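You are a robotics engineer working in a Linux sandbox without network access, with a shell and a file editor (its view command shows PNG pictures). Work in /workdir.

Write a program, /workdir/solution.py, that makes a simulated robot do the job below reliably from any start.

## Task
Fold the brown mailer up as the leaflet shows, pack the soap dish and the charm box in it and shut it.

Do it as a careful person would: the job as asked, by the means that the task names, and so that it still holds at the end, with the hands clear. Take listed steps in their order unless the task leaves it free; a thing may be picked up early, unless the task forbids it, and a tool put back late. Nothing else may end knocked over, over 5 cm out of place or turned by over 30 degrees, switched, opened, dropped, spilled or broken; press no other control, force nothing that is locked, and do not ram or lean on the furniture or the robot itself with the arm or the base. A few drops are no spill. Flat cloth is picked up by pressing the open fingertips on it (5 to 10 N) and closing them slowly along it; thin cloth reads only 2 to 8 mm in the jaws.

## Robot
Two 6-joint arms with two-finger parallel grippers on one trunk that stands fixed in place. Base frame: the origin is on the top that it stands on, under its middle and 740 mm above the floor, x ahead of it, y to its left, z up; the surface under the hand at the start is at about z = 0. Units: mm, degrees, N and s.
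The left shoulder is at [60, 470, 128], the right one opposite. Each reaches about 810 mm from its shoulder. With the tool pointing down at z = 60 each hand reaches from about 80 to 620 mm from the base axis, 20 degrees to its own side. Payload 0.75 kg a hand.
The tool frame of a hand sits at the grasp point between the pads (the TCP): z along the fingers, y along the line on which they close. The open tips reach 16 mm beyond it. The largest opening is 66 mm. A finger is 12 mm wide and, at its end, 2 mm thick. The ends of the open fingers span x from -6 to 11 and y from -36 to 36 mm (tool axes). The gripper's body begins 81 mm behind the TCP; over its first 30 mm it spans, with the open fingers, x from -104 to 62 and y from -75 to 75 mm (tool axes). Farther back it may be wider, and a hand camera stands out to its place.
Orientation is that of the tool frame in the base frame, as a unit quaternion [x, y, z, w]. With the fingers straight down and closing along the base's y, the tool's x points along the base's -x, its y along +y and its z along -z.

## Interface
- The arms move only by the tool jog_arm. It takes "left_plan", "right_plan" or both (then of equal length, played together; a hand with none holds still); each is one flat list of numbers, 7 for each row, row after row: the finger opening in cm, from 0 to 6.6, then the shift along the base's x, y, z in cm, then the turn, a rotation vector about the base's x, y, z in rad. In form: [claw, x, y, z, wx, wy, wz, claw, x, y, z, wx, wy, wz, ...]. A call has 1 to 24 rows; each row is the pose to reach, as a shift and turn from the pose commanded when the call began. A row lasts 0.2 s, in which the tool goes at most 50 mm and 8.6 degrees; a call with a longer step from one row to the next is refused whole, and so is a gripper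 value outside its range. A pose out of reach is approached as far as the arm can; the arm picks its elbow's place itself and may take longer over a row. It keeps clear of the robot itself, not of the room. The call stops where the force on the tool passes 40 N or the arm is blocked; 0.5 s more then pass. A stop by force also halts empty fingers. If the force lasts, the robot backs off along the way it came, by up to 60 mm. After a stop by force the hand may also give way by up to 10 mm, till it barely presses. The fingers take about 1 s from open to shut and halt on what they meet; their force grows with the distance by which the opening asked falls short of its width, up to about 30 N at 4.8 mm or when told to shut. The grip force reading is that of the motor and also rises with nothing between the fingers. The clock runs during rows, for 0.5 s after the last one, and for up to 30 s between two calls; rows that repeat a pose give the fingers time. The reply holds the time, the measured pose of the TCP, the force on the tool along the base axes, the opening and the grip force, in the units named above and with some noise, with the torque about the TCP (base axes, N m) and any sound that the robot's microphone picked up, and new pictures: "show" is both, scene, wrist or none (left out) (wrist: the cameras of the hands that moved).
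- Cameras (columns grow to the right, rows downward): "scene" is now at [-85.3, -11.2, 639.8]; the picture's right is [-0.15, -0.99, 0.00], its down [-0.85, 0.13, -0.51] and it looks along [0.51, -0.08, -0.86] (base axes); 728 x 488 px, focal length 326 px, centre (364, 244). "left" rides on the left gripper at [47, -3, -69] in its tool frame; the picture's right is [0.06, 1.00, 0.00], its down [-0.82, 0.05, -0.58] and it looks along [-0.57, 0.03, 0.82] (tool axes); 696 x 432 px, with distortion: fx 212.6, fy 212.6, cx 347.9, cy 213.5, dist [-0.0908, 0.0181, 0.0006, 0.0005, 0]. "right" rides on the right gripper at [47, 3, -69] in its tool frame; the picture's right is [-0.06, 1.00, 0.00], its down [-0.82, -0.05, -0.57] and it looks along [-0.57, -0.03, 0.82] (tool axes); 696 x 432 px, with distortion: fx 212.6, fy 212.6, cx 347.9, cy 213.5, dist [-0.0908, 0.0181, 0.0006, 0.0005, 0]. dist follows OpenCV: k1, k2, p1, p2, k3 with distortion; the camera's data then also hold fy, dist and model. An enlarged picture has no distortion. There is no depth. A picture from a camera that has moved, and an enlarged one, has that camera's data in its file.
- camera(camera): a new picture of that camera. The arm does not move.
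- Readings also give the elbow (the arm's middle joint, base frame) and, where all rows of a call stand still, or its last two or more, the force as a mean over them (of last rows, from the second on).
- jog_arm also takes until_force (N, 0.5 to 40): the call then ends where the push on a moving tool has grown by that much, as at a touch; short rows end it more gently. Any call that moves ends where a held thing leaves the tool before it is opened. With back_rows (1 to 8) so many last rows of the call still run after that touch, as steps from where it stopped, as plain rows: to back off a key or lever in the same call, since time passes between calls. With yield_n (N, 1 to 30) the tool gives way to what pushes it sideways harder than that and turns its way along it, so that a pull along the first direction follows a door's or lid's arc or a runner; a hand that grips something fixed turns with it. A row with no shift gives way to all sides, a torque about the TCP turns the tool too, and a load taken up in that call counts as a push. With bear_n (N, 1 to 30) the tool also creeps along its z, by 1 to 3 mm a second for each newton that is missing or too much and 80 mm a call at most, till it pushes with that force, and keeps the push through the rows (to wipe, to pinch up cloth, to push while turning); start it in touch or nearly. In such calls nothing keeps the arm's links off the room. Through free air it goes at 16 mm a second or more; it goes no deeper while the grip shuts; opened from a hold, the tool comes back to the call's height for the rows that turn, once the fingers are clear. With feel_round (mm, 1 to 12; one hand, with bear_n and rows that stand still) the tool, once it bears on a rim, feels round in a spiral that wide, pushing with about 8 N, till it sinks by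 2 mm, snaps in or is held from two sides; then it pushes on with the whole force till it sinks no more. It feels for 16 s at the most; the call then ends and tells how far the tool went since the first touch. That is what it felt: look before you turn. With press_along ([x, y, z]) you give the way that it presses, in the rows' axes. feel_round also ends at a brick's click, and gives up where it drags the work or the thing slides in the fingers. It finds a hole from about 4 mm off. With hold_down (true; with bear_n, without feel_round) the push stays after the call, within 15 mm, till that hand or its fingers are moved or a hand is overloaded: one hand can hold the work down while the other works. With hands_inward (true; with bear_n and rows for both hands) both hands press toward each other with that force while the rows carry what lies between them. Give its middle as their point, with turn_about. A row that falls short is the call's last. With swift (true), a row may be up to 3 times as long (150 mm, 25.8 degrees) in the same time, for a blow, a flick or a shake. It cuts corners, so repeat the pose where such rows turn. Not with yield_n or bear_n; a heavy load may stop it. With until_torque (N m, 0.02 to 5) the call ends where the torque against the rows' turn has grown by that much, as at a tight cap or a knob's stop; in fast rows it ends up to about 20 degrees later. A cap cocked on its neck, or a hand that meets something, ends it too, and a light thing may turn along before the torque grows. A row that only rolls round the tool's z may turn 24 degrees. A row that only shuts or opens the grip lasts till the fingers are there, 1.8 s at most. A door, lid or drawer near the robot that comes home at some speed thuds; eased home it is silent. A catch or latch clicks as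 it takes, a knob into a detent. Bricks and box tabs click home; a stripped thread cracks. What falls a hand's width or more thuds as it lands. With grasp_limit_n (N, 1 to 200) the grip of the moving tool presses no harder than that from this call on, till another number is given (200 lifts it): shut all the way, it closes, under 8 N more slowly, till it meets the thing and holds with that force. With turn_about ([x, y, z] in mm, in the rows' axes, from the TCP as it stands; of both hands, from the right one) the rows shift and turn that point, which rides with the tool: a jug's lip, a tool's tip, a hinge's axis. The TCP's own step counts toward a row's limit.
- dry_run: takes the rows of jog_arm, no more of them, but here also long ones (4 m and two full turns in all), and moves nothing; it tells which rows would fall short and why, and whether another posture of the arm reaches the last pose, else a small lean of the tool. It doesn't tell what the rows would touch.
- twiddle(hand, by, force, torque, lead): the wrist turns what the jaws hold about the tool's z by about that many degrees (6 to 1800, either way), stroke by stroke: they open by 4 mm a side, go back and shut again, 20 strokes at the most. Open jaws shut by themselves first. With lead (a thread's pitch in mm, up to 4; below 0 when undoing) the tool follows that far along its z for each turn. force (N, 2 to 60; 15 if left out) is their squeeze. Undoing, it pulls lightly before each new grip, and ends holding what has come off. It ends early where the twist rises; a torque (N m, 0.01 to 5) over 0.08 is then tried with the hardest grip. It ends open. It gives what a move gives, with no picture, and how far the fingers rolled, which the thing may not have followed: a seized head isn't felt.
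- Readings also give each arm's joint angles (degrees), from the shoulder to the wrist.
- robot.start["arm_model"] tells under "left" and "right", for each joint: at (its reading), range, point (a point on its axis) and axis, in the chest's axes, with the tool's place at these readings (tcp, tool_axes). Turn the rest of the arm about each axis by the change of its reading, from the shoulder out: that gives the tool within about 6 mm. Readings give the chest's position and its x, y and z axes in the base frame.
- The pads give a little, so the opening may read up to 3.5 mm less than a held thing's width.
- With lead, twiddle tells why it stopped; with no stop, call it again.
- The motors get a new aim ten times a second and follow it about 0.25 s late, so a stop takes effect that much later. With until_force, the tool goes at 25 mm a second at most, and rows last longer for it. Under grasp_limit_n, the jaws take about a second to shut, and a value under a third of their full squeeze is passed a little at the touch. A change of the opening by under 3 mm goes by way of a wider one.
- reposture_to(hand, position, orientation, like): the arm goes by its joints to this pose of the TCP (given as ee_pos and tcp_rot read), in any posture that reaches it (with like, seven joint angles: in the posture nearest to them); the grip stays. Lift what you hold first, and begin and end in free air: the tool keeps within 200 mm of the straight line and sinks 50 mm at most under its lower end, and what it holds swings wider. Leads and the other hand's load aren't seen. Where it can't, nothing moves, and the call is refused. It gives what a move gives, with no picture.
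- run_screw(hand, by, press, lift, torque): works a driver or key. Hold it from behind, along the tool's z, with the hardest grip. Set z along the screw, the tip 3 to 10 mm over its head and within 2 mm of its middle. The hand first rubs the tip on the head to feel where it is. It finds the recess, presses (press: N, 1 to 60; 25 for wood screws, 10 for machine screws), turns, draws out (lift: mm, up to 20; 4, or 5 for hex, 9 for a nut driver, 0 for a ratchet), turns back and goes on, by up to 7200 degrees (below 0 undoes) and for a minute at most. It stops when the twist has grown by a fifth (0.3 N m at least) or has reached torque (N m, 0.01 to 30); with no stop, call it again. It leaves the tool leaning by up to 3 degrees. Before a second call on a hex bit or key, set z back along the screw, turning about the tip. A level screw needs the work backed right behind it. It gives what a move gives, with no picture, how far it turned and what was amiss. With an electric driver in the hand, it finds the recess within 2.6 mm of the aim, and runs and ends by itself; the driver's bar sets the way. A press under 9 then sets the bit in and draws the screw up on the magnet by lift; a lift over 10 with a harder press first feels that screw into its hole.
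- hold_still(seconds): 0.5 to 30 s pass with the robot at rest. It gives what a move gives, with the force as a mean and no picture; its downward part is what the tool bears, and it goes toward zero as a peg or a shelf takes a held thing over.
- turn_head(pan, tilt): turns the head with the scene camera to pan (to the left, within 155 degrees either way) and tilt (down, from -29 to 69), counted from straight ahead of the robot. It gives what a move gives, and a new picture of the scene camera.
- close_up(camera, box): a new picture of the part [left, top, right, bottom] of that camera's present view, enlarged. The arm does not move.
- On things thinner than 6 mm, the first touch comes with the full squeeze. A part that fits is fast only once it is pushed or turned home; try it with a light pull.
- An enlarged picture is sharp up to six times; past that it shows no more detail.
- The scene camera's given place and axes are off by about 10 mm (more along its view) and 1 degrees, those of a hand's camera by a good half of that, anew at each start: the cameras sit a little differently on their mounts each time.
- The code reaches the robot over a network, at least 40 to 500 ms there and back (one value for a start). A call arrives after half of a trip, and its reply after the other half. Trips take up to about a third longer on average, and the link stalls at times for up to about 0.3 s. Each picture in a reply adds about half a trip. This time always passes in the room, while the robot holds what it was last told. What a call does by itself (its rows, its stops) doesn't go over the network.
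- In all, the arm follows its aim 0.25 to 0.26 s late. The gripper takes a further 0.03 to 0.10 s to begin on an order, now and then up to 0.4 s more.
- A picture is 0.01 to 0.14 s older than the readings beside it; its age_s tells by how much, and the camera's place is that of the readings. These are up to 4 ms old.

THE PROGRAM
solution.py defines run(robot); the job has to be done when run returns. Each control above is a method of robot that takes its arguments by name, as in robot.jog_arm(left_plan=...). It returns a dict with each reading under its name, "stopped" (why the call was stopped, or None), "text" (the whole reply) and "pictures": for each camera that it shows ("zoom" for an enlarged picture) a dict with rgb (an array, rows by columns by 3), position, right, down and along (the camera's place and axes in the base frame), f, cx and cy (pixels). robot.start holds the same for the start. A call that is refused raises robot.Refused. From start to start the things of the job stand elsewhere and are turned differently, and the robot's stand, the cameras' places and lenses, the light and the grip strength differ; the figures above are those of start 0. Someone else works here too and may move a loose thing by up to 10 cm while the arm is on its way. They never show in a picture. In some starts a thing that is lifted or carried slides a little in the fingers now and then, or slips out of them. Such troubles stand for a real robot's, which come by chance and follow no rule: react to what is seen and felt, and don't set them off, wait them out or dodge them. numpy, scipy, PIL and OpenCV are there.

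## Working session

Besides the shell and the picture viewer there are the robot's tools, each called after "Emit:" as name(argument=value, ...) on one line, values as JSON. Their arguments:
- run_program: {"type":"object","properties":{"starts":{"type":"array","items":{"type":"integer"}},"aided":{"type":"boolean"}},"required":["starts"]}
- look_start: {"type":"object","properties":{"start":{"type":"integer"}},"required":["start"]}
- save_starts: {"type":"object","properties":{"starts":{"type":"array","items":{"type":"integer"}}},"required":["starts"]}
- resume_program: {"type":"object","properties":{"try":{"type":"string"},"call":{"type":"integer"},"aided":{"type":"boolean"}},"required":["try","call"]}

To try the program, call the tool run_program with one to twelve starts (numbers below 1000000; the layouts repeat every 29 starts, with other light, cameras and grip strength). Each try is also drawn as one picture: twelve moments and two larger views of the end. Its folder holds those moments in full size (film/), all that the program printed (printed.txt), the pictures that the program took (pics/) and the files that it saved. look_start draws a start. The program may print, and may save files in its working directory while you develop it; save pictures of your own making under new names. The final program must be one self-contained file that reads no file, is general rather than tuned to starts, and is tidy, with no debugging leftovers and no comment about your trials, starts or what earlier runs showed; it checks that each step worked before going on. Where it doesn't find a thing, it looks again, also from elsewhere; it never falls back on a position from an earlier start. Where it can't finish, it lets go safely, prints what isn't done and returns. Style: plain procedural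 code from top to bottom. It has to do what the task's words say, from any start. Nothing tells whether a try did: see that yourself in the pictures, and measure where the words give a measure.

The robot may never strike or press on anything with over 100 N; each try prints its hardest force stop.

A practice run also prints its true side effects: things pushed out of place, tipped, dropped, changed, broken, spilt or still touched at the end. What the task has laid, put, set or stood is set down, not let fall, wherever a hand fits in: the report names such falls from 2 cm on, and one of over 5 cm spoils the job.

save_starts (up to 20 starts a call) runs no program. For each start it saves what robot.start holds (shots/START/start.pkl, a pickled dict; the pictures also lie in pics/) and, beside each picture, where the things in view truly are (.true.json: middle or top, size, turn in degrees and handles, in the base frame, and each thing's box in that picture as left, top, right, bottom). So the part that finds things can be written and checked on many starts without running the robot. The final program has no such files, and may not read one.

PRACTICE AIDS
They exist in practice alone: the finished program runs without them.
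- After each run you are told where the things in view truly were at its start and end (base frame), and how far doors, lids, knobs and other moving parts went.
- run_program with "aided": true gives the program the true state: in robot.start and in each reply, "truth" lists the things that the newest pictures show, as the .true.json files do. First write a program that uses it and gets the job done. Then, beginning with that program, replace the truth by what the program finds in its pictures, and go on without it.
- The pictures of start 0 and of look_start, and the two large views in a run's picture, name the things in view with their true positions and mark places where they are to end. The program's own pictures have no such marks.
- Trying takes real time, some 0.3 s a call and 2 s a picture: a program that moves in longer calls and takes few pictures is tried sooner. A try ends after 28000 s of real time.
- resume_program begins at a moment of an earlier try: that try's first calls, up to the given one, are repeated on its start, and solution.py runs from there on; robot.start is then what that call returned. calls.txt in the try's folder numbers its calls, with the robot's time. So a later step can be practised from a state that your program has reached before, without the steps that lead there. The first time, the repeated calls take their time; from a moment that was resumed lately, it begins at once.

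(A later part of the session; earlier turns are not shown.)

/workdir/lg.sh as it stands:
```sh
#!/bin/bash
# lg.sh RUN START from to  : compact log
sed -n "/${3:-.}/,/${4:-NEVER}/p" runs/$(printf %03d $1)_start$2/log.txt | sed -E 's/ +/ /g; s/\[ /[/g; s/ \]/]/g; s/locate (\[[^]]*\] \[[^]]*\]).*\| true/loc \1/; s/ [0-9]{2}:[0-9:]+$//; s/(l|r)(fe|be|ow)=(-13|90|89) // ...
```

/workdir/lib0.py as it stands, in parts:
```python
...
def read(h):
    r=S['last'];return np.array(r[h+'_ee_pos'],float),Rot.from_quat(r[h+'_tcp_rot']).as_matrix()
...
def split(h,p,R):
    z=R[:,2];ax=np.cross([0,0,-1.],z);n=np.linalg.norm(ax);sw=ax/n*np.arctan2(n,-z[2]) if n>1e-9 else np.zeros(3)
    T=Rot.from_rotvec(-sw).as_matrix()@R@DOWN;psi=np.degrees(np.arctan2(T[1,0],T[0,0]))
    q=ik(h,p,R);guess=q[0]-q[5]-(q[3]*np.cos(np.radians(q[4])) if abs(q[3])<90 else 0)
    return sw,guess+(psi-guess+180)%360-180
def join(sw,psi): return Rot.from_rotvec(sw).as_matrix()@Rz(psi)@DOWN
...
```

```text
truly, parts that move: brown mailer right front ear turns from 90 (shut) to 0 (open) degrees: -0 at the start, -34.4 to 153.2 on the way, 89.5 at the end; brown mailer right wall top turns from 90 (shut) to 0 (open) degrees: 0 at the start, 0 to 97.5 on the way, 93.8 at the end; brown mailer right inner wall turns from 90 (shut) to 0 (open) degrees: 0 at the start, -0.1 to 109.3 on the way, 85.5 at the end; brown mailer right outer wall turns from 90 (shut) to 0 (open) degrees: -0 at the start, -0 to 90.4 on the way, 89.5 at the end; brown mailer front wall turns from 90 (shut) to 0 (open) degrees: 0 at the start, 0 to 150.1 on the way, 89.2 at the end; brown mailer left front ear turns from 90 (shut) to 0 (open) degrees: -0 at the start, -34.4 to 151.3 on the way, 89.5 at the end; brown mailer right back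 ear turns from 90 (shut) to 0 (open) degrees: 0 at the start, -23 to 142.9 on the way, 89.5 at the end; brown mailer left wall top turns from 90 (shut) to 0 (open) degrees: 0 at the start, 0 to 98.2 on the way, 82.2 at the end
The job is not done: the lid would not go down.

start 43: the program ran to its end; ended at 760 s after 420 calls; force stops 0; side effects: none; picture: runs/089_start43/film.png
truly, at the start (base frame, mm): brown mailer middle [188.0, -48.0, 2.0], turned 53.0 degrees; soap dish middle [236.0, 227.0, 9.0], turned -167.0 degrees; brown mailer inside top [185.0, -46.0, 3.0], turned 53.0 degrees; charm box middle [149.0, -296.0, 9.0], turned -20.0 degrees; brown mailer right wall top middle [278.0, 73.0, 2.0], turned to 0.0 degrees (shut 90.0, open 0.0); brown mailer right inner wall middle [298.0, 99.0, 2.0], turned to 0.0 degrees (shut 90.0, open 0.0); brown mailer right outer wall middle [259.0, 47.0, 2.0], turned to -0.0 degrees (shut 90.0, open 0.0); brown mailer right front ear middle [322.0, -11.0, 2.0], turned to -0.0 degrees (shut 90.0, open 0.0); brown mailer right back ear middle [186.0, 91.0, 2.0], turned to 0.0 degrees (shut 90.0, open 0.0); brown mailer front wall middle [257.0, -99.0, 2.0], turned to 0.0 degrees (shut 90.0, open 0.0); brown mailer back wall middle [119.0, 3.0, 2.0], turned to -0.0 degrees (shut 90.0, open 0.0); brown mailer right lid wing middle [110.0, 133.0, 2.0], turned to 0.0 degrees (shut 90.0, open 0.0); brown mailer left front ear middle [191.0, -187.0, 2.0], turned to -0.0 degrees (shut 90.0, open 0.0); brown mailer lid middle [51.0, 54.0, 2.0], turned to -0.0 degrees (shut 90.0, open 0.0); brown mailer left outer wall middle [118.0, -143.0, 2.0], turned to -0.0 degrees (shut 90.0, open 0.0);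 brown mailer left wall top middle [98.0, -169.0, 2.0], turned to 0.0 degrees (shut 90.0, open 0.0)
truly, at the end (base frame, mm): brown mailer middle [246.0, 4.0, 2.0], turned 91.0 degrees; brown mailer left wall top middle [247.0, -81.0, 61.0], turned to 80.2 degrees (shut 90.0, open 0.0); brown mailer right wall top middle [245.0, 89.0, 61.0], turned to 82.3 degrees (shut 90.0, open 0.0); brown mailer left front ear middle [279.0, -81.0, 30.0], turned to 89.5 degrees (shut 90.0, open 0.0); brown mailer left outer wall middle [247.0, -84.0, 31.0], turned to 89.6 degrees (shut 90.0, open 0.0); brown mailer right front ear middle [277.0, 90.0, 30.0], turned to 89.5 degrees (shut 90.0, open 0.0); brown mailer left inner wall middle [247.0, -77.0, 33.0], turned to 99.0 degrees (shut 90.0, open 0.0); brown mailer right outer wall middle [245.0, 93.0, 31.0], turned to 89.6 degrees (shut 90.0, open 0.0); brown mailer right inner wall middle [245.0, 86.0, 32.0], turned to 97.0 degrees (shut 90.0, open 0.0); brown mailer left lid wing middle [243.0, -69.0, 37.0], turned to 101.3 degrees (shut 90.0, open 0.0); brown mailer right lid wing middle [241.0, 79.0, 37.0], turned to 94.7 degrees (shut 90.0, open 0.0); brown mailer lid middle [242.0, 4.0, 58.0], turned to 94.6 degrees (shut 90.0, open 0.0); brown mailer front wall middle [303.0, 5.0, 31.0], turned to 88.7 degrees (shut 90.0, open 0.0); brown mailer tuck flap middle [298.0, 5.0, 30.0], turned to 84.6 degrees (shut 90.0, open 0.0); brown mailer back wall middle [188.0, 3.0, 31.0], turned to 87.8 degrees (shut 90.0, open 0.0)
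truly, parts that move: brown mailer right wall top turns from 90 (shut) to 0 (open) degrees: 0 at the start, 0 to 97.9 on the way, 82.3 at the end; brown mailer right inner wall turns from 90 (shut) to 0 (open) degrees: 0 at the start, 0 to 111 on the way, 97 at the end; brown mailer right outer wall turns from 90 (shut) to 0 (open) degrees: -0 at the start, -0 to 90.5 on the way, 89.6 at the end; brown mailer right front ear turns from 90 (shut) to 0 (open) degrees: -0 at the start, -29 to 150.9 on the way, 89.5 at the end; brown mailer right back ear turns from 90 (shut) to 0 (open) degrees: 0 at the start, -26.7 to 142 on the way, 89.5 at the end; brown mailer front wall turns from 90 (shut) to 0 (open) degrees: 0 at the start, 0 to 148.9 on the way, 88.7 at the end; brown mailer back wall turns from 90 (shut) to 0 (open) degrees: -0 at the start, -0.2 to 147.4 on the way, 87.8 at the end; brown mailer right lid wing turns from 90 (shut) to 0 (open) degrees: 0 at the start, -28.2 to 160.1 on the way, 94.7 at the end
The mailer is folded, packed and shut.

start 44: the program ran to its end; ended at 911 s after 429 calls; force stops 0; side effects: none; picture: runs/089_start44/film.png
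truly, at the start (base frame, mm): brown mailer middle [171.0, 98.0, 2.0], turned 108.0 degrees; soap dish middle [226.0, 423.0, 9.0], turned -32.0 degrees; brown mailer inside top [167.0, 96.0, 3.0], turned 108.0 degrees; charm box middle [127.0, -322.0, 9.0], turned 50.0 degrees; brown mailer left front ear middle [286.0, 20.0, 2.0], turned to -0.0 degrees (shut 90.0, open 0.0); brown mailer left wall top middle [218.0, -45.0, 2.0], turned to 0.0 degrees (shut 90.0, open 0.0); brown mailer left outer wall middle [208.0, -14.0, 2.0], turned to -0.0 degrees (shut 90.0, open 0.0); brown mailer left inner wall middle [228.0, -76.0, 2.0], turned to 0.0 degrees (shut 90.0, open 0.0); brown mailer front wall middle [252.0, 125.0, 2.0], turned to 0.0 degrees (shut 90.0, open 0.0); brown mailer left back ear middle [125.0, -33.0, 2.0], turned to 0.0 degrees (shut 90.0, open 0.0); brown mailer back wall middle [89.0, 71.0, 2.0], turned to -0.0 degrees (shut 90.0, open 0.0); brown mailer right front ear middle [217.0, 229.0, 2.0], turned to -0.0 degrees (shut 90.0, open 0.0); brown mailer left lid wing middle [39.0, -50.0, 2.0], turned to 0.0 degrees (shut 90.0, open 0.0); brown mailer right outer wall middle [134.0, 210.0, 2.0], turned to -0.0 degrees (shut 90.0, open 0.0); brown mailer lid middle [9.0, 44.0, 2.0], turned to -0.0 degrees (shut 90.0, open 0.0); brown mailer right back ear middle [56.0, 175.0, 2.0], turned to 0.0 degrees (shut 90.0, open 0.0)
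truly, at the end (base frame, mm): brown mailer middle [241.0, -3.0, 2.0], turned 89.0 degrees; brown mailer right wall top middle [243.0, 82.0, 61.0], turned to 83.5 degrees (shut 90.0, open 0.0); brown mailer left wall top middle [240.0, -88.0, 61.0], turned to 81.0 degrees (shut 90.0, open 0.0); brown mailer right outer wall middle [243.0, 86.0, 31.0], turned to 89.6 degrees (shut 90.0, open 0.0); brown mailer left outer wall middle [239.0, -91.0, 31.0], turned to 89.6 degrees (shut 90.0, open 0.0); brown mailer right inner wall middle [243.0, 79.0, 32.0], turned to 95.8 degrees (shut 90.0, open 0.0); brown mailer left inner wall middle [240.0, -84.0, 33.0], turned to 98.2 degrees (shut 90.0, open 0.0); brown mailer right lid wing middle [242.0, 71.0, 37.0], turned to 98.2 degrees (shut 90.0, open 0.0); brown mailer left lid wing middle [239.0, -78.0, 37.0], turned to 95.7 degrees (shut 90.0, open 0.0); brown mailer lid middle [241.0, -3.0, 58.0], turned to 91.1 degrees (shut 90.0, open 0.0); brown mailer front wall middle [298.0, -4.0, 31.0], turned to 89.1 degrees (shut 90.0, open 0.0); brown mailer tuck flap middle [295.0, -4.0, 30.0], turned to 88.5 degrees (shut 90.0, open 0.0); brown mailer back wall middle [185.0, -2.0, 31.0], turned to 91.3 degrees (shut 90.0, open 0.0)
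truly, parts that move: brown mailer left front ear turns from 90 (shut) to 0 (open) degrees: -0 at the start, -29.7 to 153.3 on the way, 89.5 at the end; brown mailer left wall top turns from 90 (shut) to 0 (open) degrees: 0 at the start, 0 to 92 on the way, 81 at the end; brown mailer left outer wall turns from 90 (shut) to 0 (open) degrees: -0 at the start, -0 to 90.4 on the way, 89.6 at the end; brown mailer left inner wall turns from 90 (shut) to 0 (open) degrees: 0 at the start, 0 to 111.3 on the way, 98.2 at the end; brown mailer front wall turns from 90 (shut) to 0 (open) degrees: 0 at the start, 0 to 149 on the way, 89.1 at the end; brown mailer left back ear turns from 90 (shut) to 0 (open) degrees: 0 at the start, -24.7 to 153.5 on the way, 89.5 at the end; brown mailer back wall turns from 90 (shut) to 0 (open) degrees: -0 at the start, -0.1 to 146.7 on the way, 91.3 at the end; brown mailer right front ear turns from 90 (shut) to 0 (open) degrees: -0 at the start, -29.7 to 154.1 on the way, 89.5 at the end
The mailer is folded, packed and shut.

start 45: the program ran to its end; ended at 752 s after 405 calls; force stops 0; side effects: none; picture: runs/089_start45/film.png
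truly, at the start (base frame, mm): brown mailer middle [215.0, -18.0, 2.0], turned 88.0 degrees; soap dish middle [146.0, 312.0, 9.0], turned -58.0 degrees; brown mailer inside top [211.0, -18.0, 3.0], turned 88.0 degrees; charm box middle [223.0, -353.0, 9.0], turned 34.0 degrees; brown mailer right front ear middle [303.0, 89.0, 2.0], turned to -0.0 degrees (shut 90.0, open 0.0); brown mailer left front ear middle [296.0, -131.0, 2.0], turned to -0.0 degrees (shut 90.0, open 0.0); brown mailer front wall middle [301.0, -21.0, 2.0], turned to 0.0 degrees (shut 90.0, open 0.0); brown mailer right outer wall middle [219.0, 100.0, 2.0], turned to -0.0 degrees (shut 90.0, open 0.0); brown mailer right wall top middle [219.0, 132.0, 2.0], turned to 0.0 degrees (shut 90.0, open 0.0); brown mailer right inner wall middle [220.0, 165.0, 2.0], turned to 0.0 degrees (shut 90.0, open 0.0); brown mailer left inner wall middle [210.0, -201.0, 2.0], turned to 0.0 degrees (shut 90.0, open 0.0); brown mailer left wall top middle [211.0, -169.0, 2.0], turned to 0.0 degrees (shut 90.0, open 0.0); brown mailer left outer wall middle [212.0, -136.0, 2.0], turned to -0.0 degrees (shut 90.0, open 0.0); brown mailer right back ear middle [134.0, 94.0, 2.0], turned to 0.0 degrees (shut 90.0, open 0.0); brown mailer back wall middle [129.0, -16.0, 2.0], turned to -0.0 degrees (shut 90.0, open 0.0); brown mailer left back ear middle [127.0, -126.0, 2.0], turned to 0.0 degrees (shut 90.0, open 0.0)
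truly, at the end (base frame, mm): brown mailer middle [241.0, 0.0, 2.0], turned 90.0 degrees; brown mailer left wall top middle [241.0, -86.0, 61.0], turned to 80.9 degrees (shut 90.0, open 0.0); brown mailer right wall top middle [241.0, 85.0, 61.0], turned to 81.9 degrees (shut 90.0, open 0.0); brown mailer left outer wall middle [241.0, -89.0, 31.0], turned to 89.6 degrees (shut 90.0, open 0.0); brown mailer right outer wall middle [241.0, 88.0, 31.0], turned to 89.6 degrees (shut 90.0, open 0.0); brown mailer left inner wall middle [241.0, -82.0, 33.0], turned to 98.3 degrees (shut 90.0, open 0.0); brown mailer right inner wall middle [241.0, 81.0, 33.0], turned to 97.4 degrees (shut 90.0, open 0.0); brown mailer left lid wing middle [239.0, -74.0, 37.0], turned to 99.2 degrees (shut 90.0, open 0.0); brown mailer right lid wing middle [238.0, 73.0, 37.0], turned to 99.9 degrees (shut 90.0, open 0.0); brown mailer lid middle [239.0, 0.0, 58.0], turned to 93.1 degrees (shut 90.0, open 0.0); brown mailer front wall middle [298.0, 0.0, 31.0], turned to 89.2 degrees (shut 90.0, open 0.0); brown mailer tuck flap middle [294.0, 0.0, 30.0], turned to 86.3 degrees (shut 90.0, open 0.0); brown mailer back wall middle [184.0, 0.0, 31.0], turned to 89.3 degrees (shut 90.0, open 0.0)
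truly, parts that move: brown mailer right front ear turns from 90 (shut) to 0 (open) degrees: -0 at the start, -27.8 to 150.4 on the way, 89.5 at the end; brown mailer left front ear turns from 90 (shut) to 0 (open) degrees: -0 at the start, -27.8 to 157 on the way, 89.5 at the end; brown mailer front wall turns from 90 (shut) to 0 (open) degrees: 0 at the start, 0 to 148.5 on the way, 89.2 at the end; brown mailer right outer wall turns from 90 (shut) to 0 (open) degrees: -0 at the start, -0 to 90.5 on the way, 89.6 at the end; brown mailer right wall top turns from 90 (shut) to 0 (open) degrees: 0 at the start, 0 to 98.2 on the way, 81.9 at the end; brown mailer right inner wall turns from 90 (shut) to 0 (open) degrees: 0 at the start, 0 to 109 on the way, 97.4 at the end; brown mailer left inner wall turns from 90 (shut) to 0 (open) degrees: 0 at the start, 0 to 109.6 on the way, 98.3 at the end; brown mailer left wall top turns from 90 (shut) to 0 (open) degrees: 0 at the start, 0 to 91.8 on the way, 80.9 at the end
The mailer is folded, packed and shut.

start 46: the program ran to its end; ended at 783 s after 426 calls; force stops 0; side effects: none; picture: runs/089_start46/film.png
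truly, at the start (base frame, mm): brown mailer middle [195.0, 46.0, 2.0], turned 111.0 degrees; soap dish middle [270.0, 399.0, 9.0], turned -55.0 degrees; brown mailer inside top [191.0, 45.0, 3.0], turned 111.0 degrees; charm box middle [205.0, -271.0, 9.0], turned -166.0 degrees; brown mailer left front ear middle [313.0, -27.0, 2.0], turned to -0.0 degrees (shut 90.0, open 0.0); brown mailer left outer wall middle [237.0, -64.0, 2.0], turned to -0.0 degrees (shut 90.0, open 0.0); brown mailer left wall top middle [249.0, -95.0, 2.0], turned to 0.0 degrees (shut 90.0, open 0.0); brown mailer front wall middle [275.0, 76.0, 2.0], turned to 0.0 degrees (shut 90.0, open 0.0); brown mailer left inner wall middle [260.0, -125.0, 2.0], turned to 0.0 degrees (shut 90.0, open 0.0); brown mailer left back ear middle [155.0, -87.0, 2.0], turned to 0.0 degrees (shut 90.0, open 0.0); brown mailer back wall middle [115.0, 15.0, 2.0], turned to -0.0 degrees (shut 90.0, open 0.0); brown mailer right front ear middle [235.0, 179.0, 2.0], turned to -0.0 degrees (shut 90.0, open 0.0); brown mailer right outer wall middle [153.0, 156.0, 2.0], turned to -0.0 degrees (shut 90.0, open 0.0); brown mailer left lid wing middle [70.0, -107.0, 2.0], turned to 0.0 degrees (shut 90.0, open 0.0); brown mailer lid middle [36.0, -14.0, 2.0], turned to -0.0 degrees (shut 90.0, open 0.0); brown mailer right back ear middle [77.0, 119.0, 2.0], turned to 0.0 degrees (shut 90.0, open 0.0)
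truly, at the end (base frame, mm): brown mailer middle [244.0, 7.0, 2.0], turned 91.0 degrees; brown mailer left wall top middle [245.0, -78.0, 61.0], turned to 80.4 degrees (shut 90.0, open 0.0); brown mailer right wall top middle [243.0, 92.0, 61.0], turned to 83.0 degrees (shut 90.0, open 0.0); brown mailer left outer wall middle [245.0, -81.0, 31.0], turned to 89.6 degrees (shut 90.0, open 0.0); brown mailer right outer wall middle [243.0, 96.0, 31.0], turned to 89.6 degrees (shut 90.0, open 0.0); brown mailer left inner wall middle [245.0, -74.0, 33.0], turned to 98.8 degrees (shut 90.0, open 0.0); brown mailer right inner wall middle [243.0, 89.0, 32.0], turned to 96.2 degrees (shut 90.0, open 0.0); brown mailer left lid wing middle [242.0, -66.0, 37.0], turned to 99.1 degrees (shut 90.0, open 0.0); brown mailer right lid wing middle [241.0, 80.0, 37.0], turned to 101.7 degrees (shut 90.0, open 0.0); brown mailer lid middle [241.0, 7.0, 58.0], turned to 93.6 degrees (shut 90.0, open 0.0); brown mailer front wall middle [300.0, 8.0, 31.0], turned to 90.4 degrees (shut 90.0, open 0.0); brown mailer tuck flap middle [297.0, 8.0, 30.0], turned to 85.7 degrees (shut 90.0, open 0.0); brown mailer back wall middle [187.0, 7.0, 31.0], turned to 88.7 degrees (shut 90.0, open 0.0)
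truly, parts that move: brown mailer left front ear turns from 90 (shut) to 0 (open) degrees: -0 at the start, -32 to 151.7 on the way, 89.5 at the end; brown mailer left outer wall turns from 90 (shut) to 0 (open) degrees: -0 at the start, -0.1 to 90.4 on the way, 89.6 at the end; brown mailer left wall top turns from 90 (shut) to 0 (open) degrees: 0 at the start, 0 to 90.7 on the way, 80.4 at the end; brown mailer front wall turns from 90 (shut) to 0 (open) degrees: 0 at the start, 0 to 149.6 on the way, 90.4 at the end; brown mailer left inner wall turns from 90 (shut) to 0 (open) degrees: 0 at the start, 0 to 111 on the way, 98.8 at the end; brown mailer left back ear turns from 90 (shut) to 0 (open) degrees: 0 at the start, -26.8 to 146 on the way, 89.5 at the end; brown mailer back wall turns from 90 (shut) to 0 (open) degrees: -0 at the start, -0.1 to 147.5 on the way, 88.7 at the end; brown mailer right front ear turns from 90 (shut) to 0 (open) degrees: -0 at the start, -32 to 151.2 on the way, 89.5 at the end
The mailer is folded, packed and shut.
```

```bash
cd /workdir; cat > tk.py <<'E'
import sys,re,glob
for d in sorted(glob.glob('runs/%03d_*'%int(sys.argv[1]))):
    t=open(d+'/log.txt').read().split('\n')
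    def g(tag,keys,tip=True):
        l=[x for x in t if re.match(r'\s+\d+ '+tag+r'.* l\[',x)]
        if not l: return ''
        l=l[-1]
        m=re.search(r' r\[([^]]*)\] F\[([^]]*)\]w(\d+)',l)
        p=[float(v) for v in m[1].split()];F=m[2].split()
        e=re.search(r'\(\d+, [^ ]*?(\d+)\)?, [^ ]*?(\d+)\)',l)
        return (f"({p[1]:.0f},{p[2]:.0f})F{F[2]} " if tip else '')+(f'd{e[1]} r{e[2]} ' if e else '')+' '.join(f"{k}={(re.search(' '+k+r'=(-?[0-9]+)',l) or [0,'0'])[1]}" for k in keys)
    print(d[14:].ljust(4),g('tuck',['bw'],False),'|',g(r'\(9, 118\)',['l','tf']),'|',g(r'\(48,',['tf']),'|',g(r'\(68,',['l','tf']),'|',g('pressed',['tf']),'H',sum('HITCH' in x for x in t))
E
python3 tk.py 89; W=250 ./lg.sh 89 39 'entered' | cut -c1-250; grep -h HITCH runs/089*/log.txt | sort | uniq -c
```

```text
30   bw=87 | (10,156)F5 l=16 tf=110 | (-39,108)F3 d2 r107 tf=113 | (-49,73)F2 d3 r107 l=66 tf=114 | (-20,62)F12 tf=89 H 0
32   bw=85 | (11,154)F5 l=19 tf=109 | (-39,108)F3 d1 r107 tf=102 | (-48,72)F2 d1 r105 l=73 tf=104 | (-18,61)F10 tf=84 H 0
39   bw=84 | (10,154)F5 l=13 tf=117 | (-33,107)F3 d0 r101 tf=129 | (-44,75)F1 d0 r102 l=62 tf=125 | (-13,67)F13 tf=92 H 0
41   bw=84 | (10,153)F5 l=16 tf=116 | (-39,108)F3 d0 r107 tf=110 | (-48,73)F2 d1 r106 l=70 tf=112 | (-17,62)F13 tf=85 H 0
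43   bw=84 | (10,155)F5 l=18 tf=110 | (-39,105)F4 d4 r106 tf=109 | (-46,73)F2 d4 r104 l=71 tf=113 | (-20,61)F10 tf=84 H 0
44   bw=84 | (10,155)F7 l=16 tf=112 | (-38,108)F3 d1 r106 tf=115 | (-47,73)F2 d1 r105 l=67 tf=116 | (-20,62)F10 tf=88 H 0
45   bw=84 | (10,154)F6 l=18 tf=110 | (-39,109)F3 d2 r107 tf=105 | (-47,74)F2 d3 r105 l=69 tf=108 | (-18,61)F9 tf=86 H 0
46   bw=84 | (10,152)F5 l=16 tf=115 | (-38,109)F3 d0 r106 tf=108 | (-48,72)F3 d0 r105 l=71 tf=110 | (-15,62)F11 tf=86 H 0
53   bw=84 | (11,154)F5 l=15 tf=113 | (-38,110)F4 d3 r107 tf=114 | (-47,75)F2 d4 r105 l=65 tf=116 | (-21,62)F9 tf=88 H 0
55   bw=84 | (10,154)F5 l=14 tf=115 | (-38,111)F3 d3 r107 tf=116 | (-49,77)F3 d5 r107 l=64 tf=116 | (-18,62)F11 tf=88 H 0
MARK 421 entered t 747.1
 422 68 l[82.1 -35.8 60.5] F[-2 -2 13]w0 r[9. -9.4 95.4] F[-2 -1 1]w51 Z=84 fw=91 liw=97 llwg=96 lwt=82 l=63 riw=88 rlwg=96 rwt=92 tf=106 [(221, -3, 2, 90.0, 0)]
 423 72 l[82.3 -35.9 60.4] F[-2 -1 15]w0 r[8.1 -7.5 90.5] F[-1 2 2]w63 Z=81 fw=91 liw=97 llwg=96 lwt=82 l=67 riw=88 rlwg=96 rwt=92 tf=105 [(221, -3, 2, 90.0, 0)]
 424 80 l[82.3 -35.9 60.5] F[-1 0 15]w0 r[7.9 -11.1 80.1] F[-1 0 2]w63 Z=73 fw=91 liw=97 llwg=96 lwt=82 l=76 riw=88 rlwg=96 rwt=92 tf=101 [(221, -3, 2, 90.0, 0)]
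 425 88 l[82.5 -35.9 60.4] F[-2 -1 14]w0 r[7.3 -12.9 73.3] F[3 1 8]w63 Z=67 fw=91 liw=97 llwg=96 lwt=82 l=82 riw=87 rlwg=99 rwt=92 tf=101 [(221, -3, 2, 90.0, 0)]
 426 pressed l[82.7 -35.7 60.2] F[-3 0 13]w0 r[7.1 -13.2 67.1] F[-3 0 13]w63 Z=62 fw=89 liw=97 llwg=96 lwt=82 l=87 riw=86 rlwg=115 rwt=93 tf=92 [(221, -3, 2, 90.0, 0)]
 426 trouble l[82.7 -35.7 60.2] F[-3 0 13]w0 r[7.1 -13.2 67.1] F[-3 0 13]w63 Z=62 fw=89 liw=97 llwg=96 lwt=82 l=87 riw=86 rlwg=115 rwt=93 [(221, -3, 2, 90.0, 0)]
 429 end l[106.8 -45.8 120.9] F[0 1 -2]w22 r[25. -20.3 125.4] F[0 -1 -2]w66 Z=68 fw=89 liw=97 llwg=96 lwt=82 l=81 riw=86 rlwg=98 rwt=94 [(224, -8, 2, 90.0, 0)]
```

```bash
cd /workdir && for s in 39 41; do echo == $s; W=250 ./lg.sh 89 $s 'side up' 'fold a side' | grep -E 'deep|squeezed|seated|MARK|loc' | sed -E 's/(bw|fw|Z|lbe|rbe|lfe|rfe|rlwg|llwg)=[-0-9]+ //g' | cut -c1-170 | head -12; done; grep -E 'seated' runs/089*/log.txt | sed -E 's/runs.089_start//; s/log.txt//; s/(bw|fw|Z|lbe|rbe|lfe|rfe|rlwg|llwg|low|row)=[-0-9]+ //g; s/ +/ /g; s/\[\(.*//'
```

```text
== 39
MARK 237 side up t 412.7
 249 deep l[61.6 -8.9 17.8] F[3 1 2]w30 riw=60 rwt=98 [(238, -5, 2, 90.0, 0)]
MARK 249 deep t 442.1
 254 squeezed l[89.1 -7.1 21.8] F[2 2 0]w12 riw=103 rwt=76 [(234, -7, 2, 89.0, 0)]
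 255 ('seated', 2) l[89.5 -6.8 8.1] F[-2 -1 2]w12 riw=98 rwt=82 [(236, -6, 2, 89.0, 0)]
 loc [230. -4.5 89.6] [-5.1 -3.1 0.] [12 3 2] front=91 back=85 outer1=96 | riw=97 rwt=82 [(236, -7, 2, 89.0, 0)]
MARK 262 fold a side wall t 456.4
MARK 284 side up t 502.2
 296 deep r[61.9 -10.2 20.3] F[3 1 2]w31 liw=58 lwt=98 rwt=82 [(235, -7, 2, 88.0, 0)]
MARK 296 deep t 531.0
 300 squeezed r[90.7 -8.9 22.2] F[3 2 0]w12 liw=103 lwt=76 rwt=82 [(232, -5, 2, 89.0, 0)]
 301 ('seated', 2) r[90.3 -7.8 10.8] F[0 0 4]w12 liw=98 lwt=82 rwt=82 [(232, -4, 2, 89.0, 0)]
== 41
MARK 222 side up t 468.1
 234 deep l[62.4 -10. 19.1] F[3 1 4]w31 riw=58 rwt=98 [(230, 4, 2, 91.0, 0)]
MARK 234 deep t 501.4
 239 squeezed l[90.6 -5.8 21.5] F[2 2 0]w12 riw=102 rwt=77 [(225, 2, 2, 90.0, 0)]
 240 ('seated', 2) l[91. -6.5 8.2] F[-1 0 1]w12 riw=99 rwt=81 [(225, 1, 2, 90.0, 0)]
 loc [227.5 -1.3 89.9] [-6.6 -1.6 0.1] [12 24 2] front=90 back=85 outer1=94 | riw=98 rwt=81 [(225, 1, 2, 90.0, 0)]
MARK 247 fold a side wall t 518.9
MARK 268 side up t 571.1
 280 deep r[60.3 -9.7 18.7] F[4 1 1]w32 liw=65 lwt=91 rwt=82 [(227, 2, 2, 92.0, 0)]
MARK 280 deep t 603.8
 285 squeezed r[90. -6.2 21.3] F[2 0 0]w12 liw=109 lwt=69 rwt=82 [(225, 4, 2, 90.0, 0)]
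 286 ('seated', 0) r[90.5 -5.8 9.] F[-1 0 1]w12 liw=103 lwt=77 rwt=82 [(225, 4, 2, 90.0, 0)]
30/: 231 ('seated', 2) l[89.9 -7.3 10.7] F[-1 1 4]w12 riw=98 rwt=82 
30/: 278 ('seated', 2) r[89.8 -7.8 12.5] F[1 1 5]w12 liw=98 lwt=81 rwt=82 
32/: 244 ('seated', 2) l[89.8 -6.9 11.6] F[-1 1 5]w12 riw=97 rwt=83 
32/: 290 ('seated', 0) r[88.8 -7. 10.8] F[-2 0 4]w12 liw=110 lwt=69 rwt=83 
32/: 295 ('seated', 0) r[91. -6.9 8.2] F[-1 0 2]w12 liw=105 lwt=75 rwt=83 
32/: 300 ('seated', 2) r[90.4 -7.7 9.1] F[0 0 2]w12 liw=100 lwt=80 rwt=83 
39/: 255 ('seated', 2) l[89.5 -6.8 8.1] F[-2 -1 2]w12 riw=98 rwt=82 
39/: 301 ('seated', 2) r[90.3 -7.8 10.8] F[0 0 4]w12 liw=98 lwt=82 rwt=82 
41/: 240 ('seated', 2) l[91. -6.5 8.2] F[-1 0 1]w12 riw=99 rwt=81 
41/: 286 ('seated', 0) r[90.5 -5.8 9. ] F[-1 0 1]w12 liw=103 lwt=77 rwt=82 
41/: 291 ('seated', 2) r[89.3 -6.7 8.8] F[-1 0 2]w12 liw=100 lwt=81 rwt=82 
43/: 239 ('seated', 0) l[91.1 -6.2 12. ] F[-1 0 4]w12 riw=109 rwt=69 
43/: 244 ('seated', 2) l[90.6 -6.4 10.2] F[0 1 2]w12 riw=99 rwt=81 
43/: 291 ('seated', 2) r[89.9 -7. 10. ] F[-1 -1 2]w12 liw=100 lwt=80 rwt=81 
44/: 238 ('seated', 2) l[89.4 -7.1 8.5] F[1 0 4]w12 riw=97 rwt=83 
44/: 286 ('seated', 0) r[88.8 -7.5 11.2] F[-1 -1 3]w12 liw=110 lwt=69 rwt=83 
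44/: 291 ('seated', 0) r[90.5 -7.5 7.8] F[0 0 2]w12 liw=101 lwt=78 rwt=83 
44/: 296 ('seated', 2) r[90.8 -7.5 8.5] F[-1 -1 1]w12 liw=99 lwt=81 rwt=83 
45/: 228 ('seated', 2) l[87. -7.7 11.6] F[1 1 5]w10 riw=99 rwt=81 
45/: 274 ('seated', 0) r[92.6 -6.5 8. ] F[-1 0 1]w15 liw=102 lwt=77 rwt=82 
45/: 279 ('seated', 2) r[89.7 -6.8 9.1] F[-1 0 1]w12 liw=99 lwt=81 rwt=82 
46/: 245 ('seated', 2) l[90.4 -7.1 10.1] F[ 0 -1 3]w12 riw=97 rwt=82 
46/: 293 ('seated', 0) r[91. -6.1 7.2] F[1 0 2]w11 liw=110 lwt=70 rwt=83 
46/: 298 ('seated', 0) r[91. -5.8 7.8] F[ 1 -1 1]w12 liw=102 lwt=78 rwt=83 
46/: 303 ('seated', 2) r[89.8 -7.2 9.8] F[0 0 1]w12 liw=99 lwt=81 rwt=83 
53/: 254 ('seated', 2) l[89.3 -5.9 12.4] F[-1 0 5]w12 riw=97 rwt=84 
53/: 298 ('seated', 2) r[92.9 -9.2 12.5] F[-1 0 2]w12 liw=99 lwt=81 rwt=84 
55/: 230 ('seated', 2) l[89.5 -7.6 11.9] F[0 1 4]w13 riw=98 rwt=81 
55/: 279 ('seated', 0) r[89.7 -7.7 10.1] F[-1 -1 6]w11 liw=104 lwt=76 rwt=81 
55/: 284 ('seated', 2) r[90.7 -6.3 10.1] F[ 0 -1 2]w12 liw=100 lwt=81 rwt=81 
```

```bash
cd /workdir && W=300 ./lg.sh 89 39 ' set ' 'entered' | sed -E 's/(fw|Z|lbe|rbe|lfe|rfe|liw|lwt|low|row)=[-0-9]+ //g; s/\[\(.*//' | grep -v MARK| cut -c1-170; ls runs/089_start39/pics | tail -22 | grep png
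```

```text
 105 set down l[113.8 179.7 4.8] F[2 0 0]w60 r[36. -58.4 88.] F[-1 0 -1]w30 rlwg=2 
 108 scooped l[94.9 178.8 18.5] F[4 1 0]w30 r[23.9 167.5 7.] F[-3 -2 18]w0 rlwg=42 
 109 grip l[89.1 179. 22.5] F[-5 0 2]w2 r[24. 167.5 7.] F[-3 -3 18]w0 rlwg=50 
 113 swung l[105.1 33.2 113.4] F[5 3 1]w2 r[69.5 -6.7 4.] F[-2 0 16]w0 bw=94 l=5 rlwg=15 
 115 over l[100.8 -26. 92.7] F[1 3 1]w2 r[159. -4.5 72.2] F[0 -2 -1]w0 l=9 rlwg=-21 
 118 pressed l[99.4 -39.3 79.6] F[1 2 0]w2 r[63. 21. 28.9] F[1 7 20]w0 bw=141 l=7 rlwg=-28 
 119 dwelt l[99.3 -40.5 78.2] F[-1 2 -2]w2 r[63.4 19.2 26.8] F[-2 4 16]w0 bw=146 l=2 rlwg=-28 
 121 back l[103.6 35.9 118.9] F[-3 -2 0]w2 l=3 rlwg=-9 
 123 free l[156.9 49.9 160.2] F[-1 -1 1]w30 rlwg=-2 
 loc [328.2 -4.5 87.1] [3.6 -3.3 -2.4] [10 2 2] front=90 back=86 wing1=-5 | rlwg=-2 
 132 down l[129.8 -5.8 3.1] F[1 -1 8]w0 r[128.6 -6.9 3.7] F[0 0 7]w0 rlwg=-2 
 133 slid l[128.5 -7.1 3.4] F[0 -4 4]w0 r[129.3 -5.2 4.1] F[-1 -3 4]w0 rlwg=-2 
 loc [243.5 -0.9 89.1] [8.5 -0.9 -0.9] [11 3 3] front=90 back=80 | rlwg=-2 
 140 down l[128.5 -7.3 3.] F[3 0 8]w0 r[127.7 -7.2 3.9] F[4 0 11]w0 rlwg=-2 
 141 slid l[129. -7.3 3.1] F[-1 -2 4]w0 r[128. -6.8 3.9] F[-1 -3 3]w0 rlwg=-2 
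 loc [235.3 -0.3 89.6] [0.3 -0.3 -0.4] [10 3 3] front=90 back=79 | rlwg=-2 
 loc [234.9 -0.1 89.6] [-0.3 0.2 0.] [10 3 3] front=90 back=79 | rlwg=-2 
 WARN right ['jump'] [62. -12. 161. 122. 28. -49.] at [170. 110. 45.]
 164 dwelt l[112.7 2. 2.8] F[0 -1 21]w0 r[52.5 22.2 17.9] F[2 0 0]w0 bw=80 
 165 ear l[112.7 2. 2.8] F[0 -2 20]w0 r[131. -2.6 45.3] F[-1 -1 0]w0 rlwg=-2 
 176 dwelt l[112.8 2.1 2.9] F[-1 -1 22]w0 r[50. -33.6 17.5] F[1 2 0]w0 bw=80 rlwg=-2 
 177 ear l[112.8 2.1 2.9] F[0 -2 22]w0 r[129.6 -6.2 43.5] F[-2 0 0]w0 rlwg=-2 
 loc [235.4 -0.5 89.4] [0.5 -0.4 -0.2] [8 2 3] front=82 back=79 back ear-1=97 front ear-1=99 | rlwg=-2 
 197 dwelt l[56.7 29.8 15.4] F[2 0 0]w0 r[111.2 5.1 4.] F[-2 -1 20]w0 bw=79 rlwg=-2 
 198 ear l[132.9 4.6 41.8] F[-2 -1 0]w0 r[111.2 5.1 4.] F[-1 -1 21]w0 rlwg=-2 
 209 dwelt l[46.2 -31.9 18.3] F[1 2 1]w0 r[111.5 5.2 4.] F[-3 -2 21]w0 bw=79 
 210 ear l[126.4 -5. 44.3] F[-1 -1 -1]w0 r[111.5 5.2 4.] F[-1 -1 21]w0 rlwg=-2 
 loc [235.1 -1.5 89.5] [-0.3 -1. 0.1] [7 2 3] front=82 back=79 back ear1=101 front ear1=108 | rlwg=-2 
 223 grip r[34.5 -62.2 38.] F[2 0 3]w2 bw=79 
 224 tipped r[36.2 -52.1 58.1] F[-3 -1 0]w2 bw=79 
 227 under l[204.1 -9.7 4.9] F[1 2 0]w60 r[36.6 -52.1 58.5] F[-2 -2 0]w2 bw=79 
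 230 set down l[198.3 -11. 3.8] F[1 1 1]w61 r[36.5 -59.7 89.8] F[-1 0 -1]w29 bw=79 riw=2 rwt=3 
 233 scooped l[174.5 -10.6 25.] F[3 1 -1]w30 r[24.1 -18.8 4.1] F[-2 -2 20]w0 bw=79 riw=9 rlwg=-2 rwt=10 
 234 grip l[165.8 -8. 30.7] F[-11 -1 -1]w2 r[23.3 -17.9 4.1] F[-5 -1 18]w0 bw=79 riw=23 rwt=13 
 235 up l[92.1 -9. 89.4] F[4 3 -8]w2 r[22.7 -17.9 4.5] F[-1 -2 20]w0 bw=79 riw=5 rlwg=-2 
 237 free l[147.8 -17.3 133.4] F[0 1 -1]w39 r[23.1 -18. 4.] F[-1 -3 21]w0 bw=79 riw=8 rlwg=-2 
 239 front l[69.7 -61.3 45.1] F[-2 -5 0]w0 r[23.1 -18. 4.] F[-2 -1 21]w0 bw=79 riw=8 
 241 back l[54.2 44.7 199.7] F[2 2 -2]w0 r[23.1 -17.8 4.] F[-2 -2 22]w0 bw=92 l=5 rlwg=-2 
 246 rolled l[47.5 -16.2 58.4] F[1 1 1]w49 r[23.1 -17.5 3.8] F[-2 -1 22]w0 bw=85 riw=21 rlwg=-2 rwt=79 
 249 deep l[61.6 -8.9 17.8] F[3 1 2]w30 bw=86 riw=60 rlwg=-2 rwt=98 
 | stopped in row 2 (left hand): the held thing left the tool; the commanded pose is now the measured one
 254 squeezed l[89.1 -7.1 21.8] F[2 2 0]w12 bw=86 riw=103 rlwg=-2 rwt=76 
 255 ('seated', 2) l[89.5 -6.8 8.1] F[-2 -1 2]w12 bw=86 riw=98 rlwg=-2 rwt=82 
 loc [230. -4.5 89.6] [-5.1 -3.1 0.] [12 3 2] front=91 back=85 outer1=96 | riw=97 rlwg=-2 rwt=82 
 270 grip l[37. -57.2 38.8] F[0 0 2]w2 bw=86 riw=97 rlwg=-2 rwt=82 
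 271 tipped l[38.8 -50.2 58.3] F[-2 -1 -1]w2 bw=86 riw=97 rlwg=-2 rwt=82 
 274 under l[39.2 -49.8 58.4] F[-2 -3 -1]w2 r[203.9 -10.1 5.7] F[1 0 0]w60 bw=86 riw=97 rwt=82 
 277 set down l[38.4 -56.8 88.7] F[0 0 -1]w30 r[199.2 -11. 5.2] F[1 1 0]w60 riw=97 rwt=82 
 280 scooped l[28.2 -18.3 3.1] F[-2 -2 21]w0 r[175.3 -9. 26.1] F[4 1 0]w31 bw=86 riw=97 rwt=82 
 281 grip l[28. -18.1 3.2] F[-4 -3 19]w0 r[164.6 -8.1 30.6] F[-11 -1 0]w2 bw=86 riw=97 rwt=82 
 282 up l[27.2 -17.5 3.5] F[-2 -2 21]w0 r[93.9 -8.7 91.] F[3 2 -8]w2 riw=97 rwt=82 
 284 free l[27.5 -17.5 3.2] F[-1 -2 21]w0 r[148.5 -18.2 135.7] F[0 -1 -1]w40 bw=86 riw=97 rwt=82 
 286 front l[27.6 -17.4 3.2] F[-2 0 22]w0 r[71.5 -65.2 46.] F[-4 -6 -1]w0 bw=86 riw=97 rwt=82 
 288 back l[27.7 -17.3 3.2] F[-3 -2 20]w0 r[54.2 46.4 200.9] F[3 2 -1]w0 bw=90 l=6 riw=97 rwt=82 
 293 rolled l[27.9 -17.2 3.2] F[-2 -2 21]w0 r[48.5 -16. 59.] F[2 1 2]w49 bw=90 riw=97 rwt=82 
 296 deep r[61.9 -10.2 20.3] F[3 1 2]w31 bw=90 rlwg=-2 rwt=82 
 300 squeezed r[90.7 -8.9 22.2] F[3 2 0]w12 bw=90 rlwg=-2 rwt=82 
 301 ('seated', 2) r[90.3 -7.8 10.8] F[0 0 4]w12 bw=90 rlwg=-2 rwt=82 
 loc [225.7 -3.6 89.5] [-4.3 1. -0.] [11 2 2] front=93 back=89 outer-1=95 | riw=97 rlwg=-2 rwt=82 
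 seen soap dish [251.3 348. 144.] [253.6 348.5 145.7]
 down [0.2 0.8 0.2]
 width 55.1
 324 set l[-32.9 5.4 12.] F[1 -1 5]w55 bw=90 riw=97 rwt=82 
 inside {'soap dish': array([-34.3, 4.3, 2.1])}
 loc [225.8 -2.9 89.5] [0.1 0.6 -0.] [11 15 10] front=93 back=89 | riw=97 rlwg=-2 rwt=82 
 seen charm box [248.9 -349.1 1.6] [251. -348.5 0.9]
 down [0.9 -0.6 0.9]
 width 47.9
 347 set r[-37.4 5.6 13.2] F[1 -1 8]w48 bw=90 riw=97 rlwg=-2 rwt=82 
 inside {'soap dish': array([-38.3, 5.7, 1.]), 'charm box': array([35.9, 6.5, -1.8])}
 loc [224.7 -5.3 89.4] [-1.1 -2.4 -0.1] [12 19 20] front=93 back=89 | riw=97 rlwg=-2 rwt=82 
 360 grip r[-4.7 59.7 156.8] F[0 0 0]w2 bw=90 riw=97 rlwg=-2 rwt=82 
 365 dwelt l[41.6 41.4 122.8] F[3 0 -1]w0 r[-2.1 56.5 156.7] F[-1 1 0]w2 bw=90 riw=97 rlwg=165 rwt=82 
 368 wing l[139.4 -9.5 129.1] F[-2 -1 -1]w0 bw=90 riw=97 rlwg=98 rwt=82 
 loc [220.6 -8.5 88.8] [-4.1 -3.2 -0.6] [11 18 18] front=93 back=89 wing1=95 | riw=97 rlwg=98 rwt=82 
 378 grip l[-4.4 62. 156.7] F[-2 -2 0]w2 bw=90 riw=97 rlwg=98 rwt=82 
 385 dwelt l[-0.5 61.4 156.5] F[-1 1 0]w2 r[45.4 45.2 121.4] F[3 0 0]w0 bw=90 llwg=165 rlwg=98 rwt=82 
 388 wing r[140.9 -8.8 126.2] F[-2 -1 0]w0 bw=90 llwg=98 rlwg=98 rwt=82 
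 loc [213.8 -4.2 89.4] [-6.8 4.3 0.6] [12 17 16] front=93 back=89 wing-1=94 | llwg=98 riw=97 rlwg=98 rwt=82 
 396 holding l[82.3 -36.8 62.1] F[0 -1 13]w0 bw=90 riw=94 rlwg=98 rwt=85 
 399 grip l[82.2 -36.8 61.6] F[-1 -1 13]w0 r[9.2 59.9 199.] F[0 0 -1]w2 bw=90 llwg=98 l=-3 riw=91 rlwg=98 rwt=89 tf=2 
 400 30 l[82.2 -36.8 61.6] F[-1 1 13]w0 r[8.8 40.3 196.] F[0 0 1]w2 bw=90 llwg=98 riw=91 rlwg=98 rwt=90 tf=27 
 401 60 l[82. -36.6 61.4] F[-1 0 14]w0 r[8.9 36.7 186.] F[-1 0 0]w2 bw=89 llwg=98 riw=91 rlwg=98 rwt=90 tf=60 
 402 84 l[81.9 -36.6 61.4] F[-1 -1 14]w0 r[8.8 46.9 174.1] F[-4 -2 0]w2 bw=84 llwg=98 l=-2 riw=91 rlwg=98 rwt=90 tf=90 
 404 tuck l[82. -36.4 61.3] F[-1 -1 14]w0 r[35.9 -0.9 209.2] F[0 1 -1]w30 bw=84 llwg=98 riw=91 rlwg=98 rwt=90 tf=52 
 408 (-4, 58) l[81.9 -36.4 61.3] F[0 -1 12]w0 r[9.9 39.9 190.7] F[0 1 2]w58 bw=84 llwg=98 l=5 riw=90 rlwg=98 rwt=90 tf=57 
 409 (0, 78) l[81.9 -36.4 61.3] F[0 0 13]w0 r[9.6 25.5 180.8] F[1 1 4]w58 bw=84 llwg=98 l=10 riw=90 rlwg=98 rwt=90 tf=74 
 410 (4, 97) l[81.9 -36.4 61.3] F[0 -1 13]w0 r[9.6 16.1 169.5] F[-1 0 5]w58 bw=85 llwg=98 l=14 riw=90 rlwg=98 rwt=90 tf=92 
 411 (7, 110) l[82. -36.3 61.2] F[-1 0 13]w0 r[9.8 10.9 160.8] F[1 0 6]w58 bw=87 llwg=98 l=15 riw=90 rlwg=98 rwt=90 tf=107 
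 412 (9, 118) l[81.9 -36.3 61.2] F[0 1 12]w0 r[9.5 9.9 154.2] F[-1 0 5]w58 bw=87 llwg=97 l=13 riw=90 rlwg=97 rwt=90 tf=117 
 | stopped in row 5 (right hand): the held thing left the tool; the commanded pose is now the measured one
 414 pinched l[82. -36.1 60.9] F[-3 1 15]w0 r[9.6 13.1 150.5] F[0 2 2]w33 bw=87 llwg=96 l=9 riw=88 rlwg=96 rwt=91 tf=124 
 415 (16, 2, 99) l[82.3 -35.9 60.8] F[-2 0 14]w0 r[9.8 3.4 144.7] F[3 2 2]w36 bw=89 llwg=96 l=12 riw=88 rlwg=96 rwt=92 tf=124 
 416 (25, 2, 98) l[82.2 -35.9 60.8] F[-2 -1 15]w0 r[9.7 -6.2 135.7] F[3 2 4]w32 bw=91 llwg=96 l=18 riw=88 rlwg=96 rwt=92 tf=131 
 417 (37, 0, 100) l[82.2 -35.9 60.7] F[-2 -1 15]w0 r[9.7 -22.1 122.1] F[1 2 2]w32 bw=91 llwg=96 l=31 riw=88 rlwg=96 rwt=92 tf=128 
 418 (48, 0, 101) l[82.2 -35.9 60.7] F[-1 -1 15]w0 r[9.7 -32.8 107.] F[1 -1 3]w33 llwg=96 l=43 riw=88 rlwg=96 rwt=92 tf=129 
 419 (58, 0, 103) l[82.1 -35.9 60.6] F[-1 0 15]w0 r[10.1 -42.4 87.6] F[2 0 2]w36 llwg=96 l=54 riw=88 rlwg=96 rwt=93 tf=124 
 | stopped in row 2 (right hand): the held thing left the tool; the commanded pose is now the measured one
 421 (68, 0, 102) l[82.1 -35.8 60.5] F[-2 -2 11]w0 r[9.8 -43.6 74.9] F[2 2 1]w35 llwg=96 l=62 riw=88 rlwg=96 rwt=92 tf=125 
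391_scene.png
392_left.png
393_right.png
409_scene.png
410_left.png
411_right.png
430_scene.png
431_left.png
432_right.png
468_scene.png
471_scene.png
```

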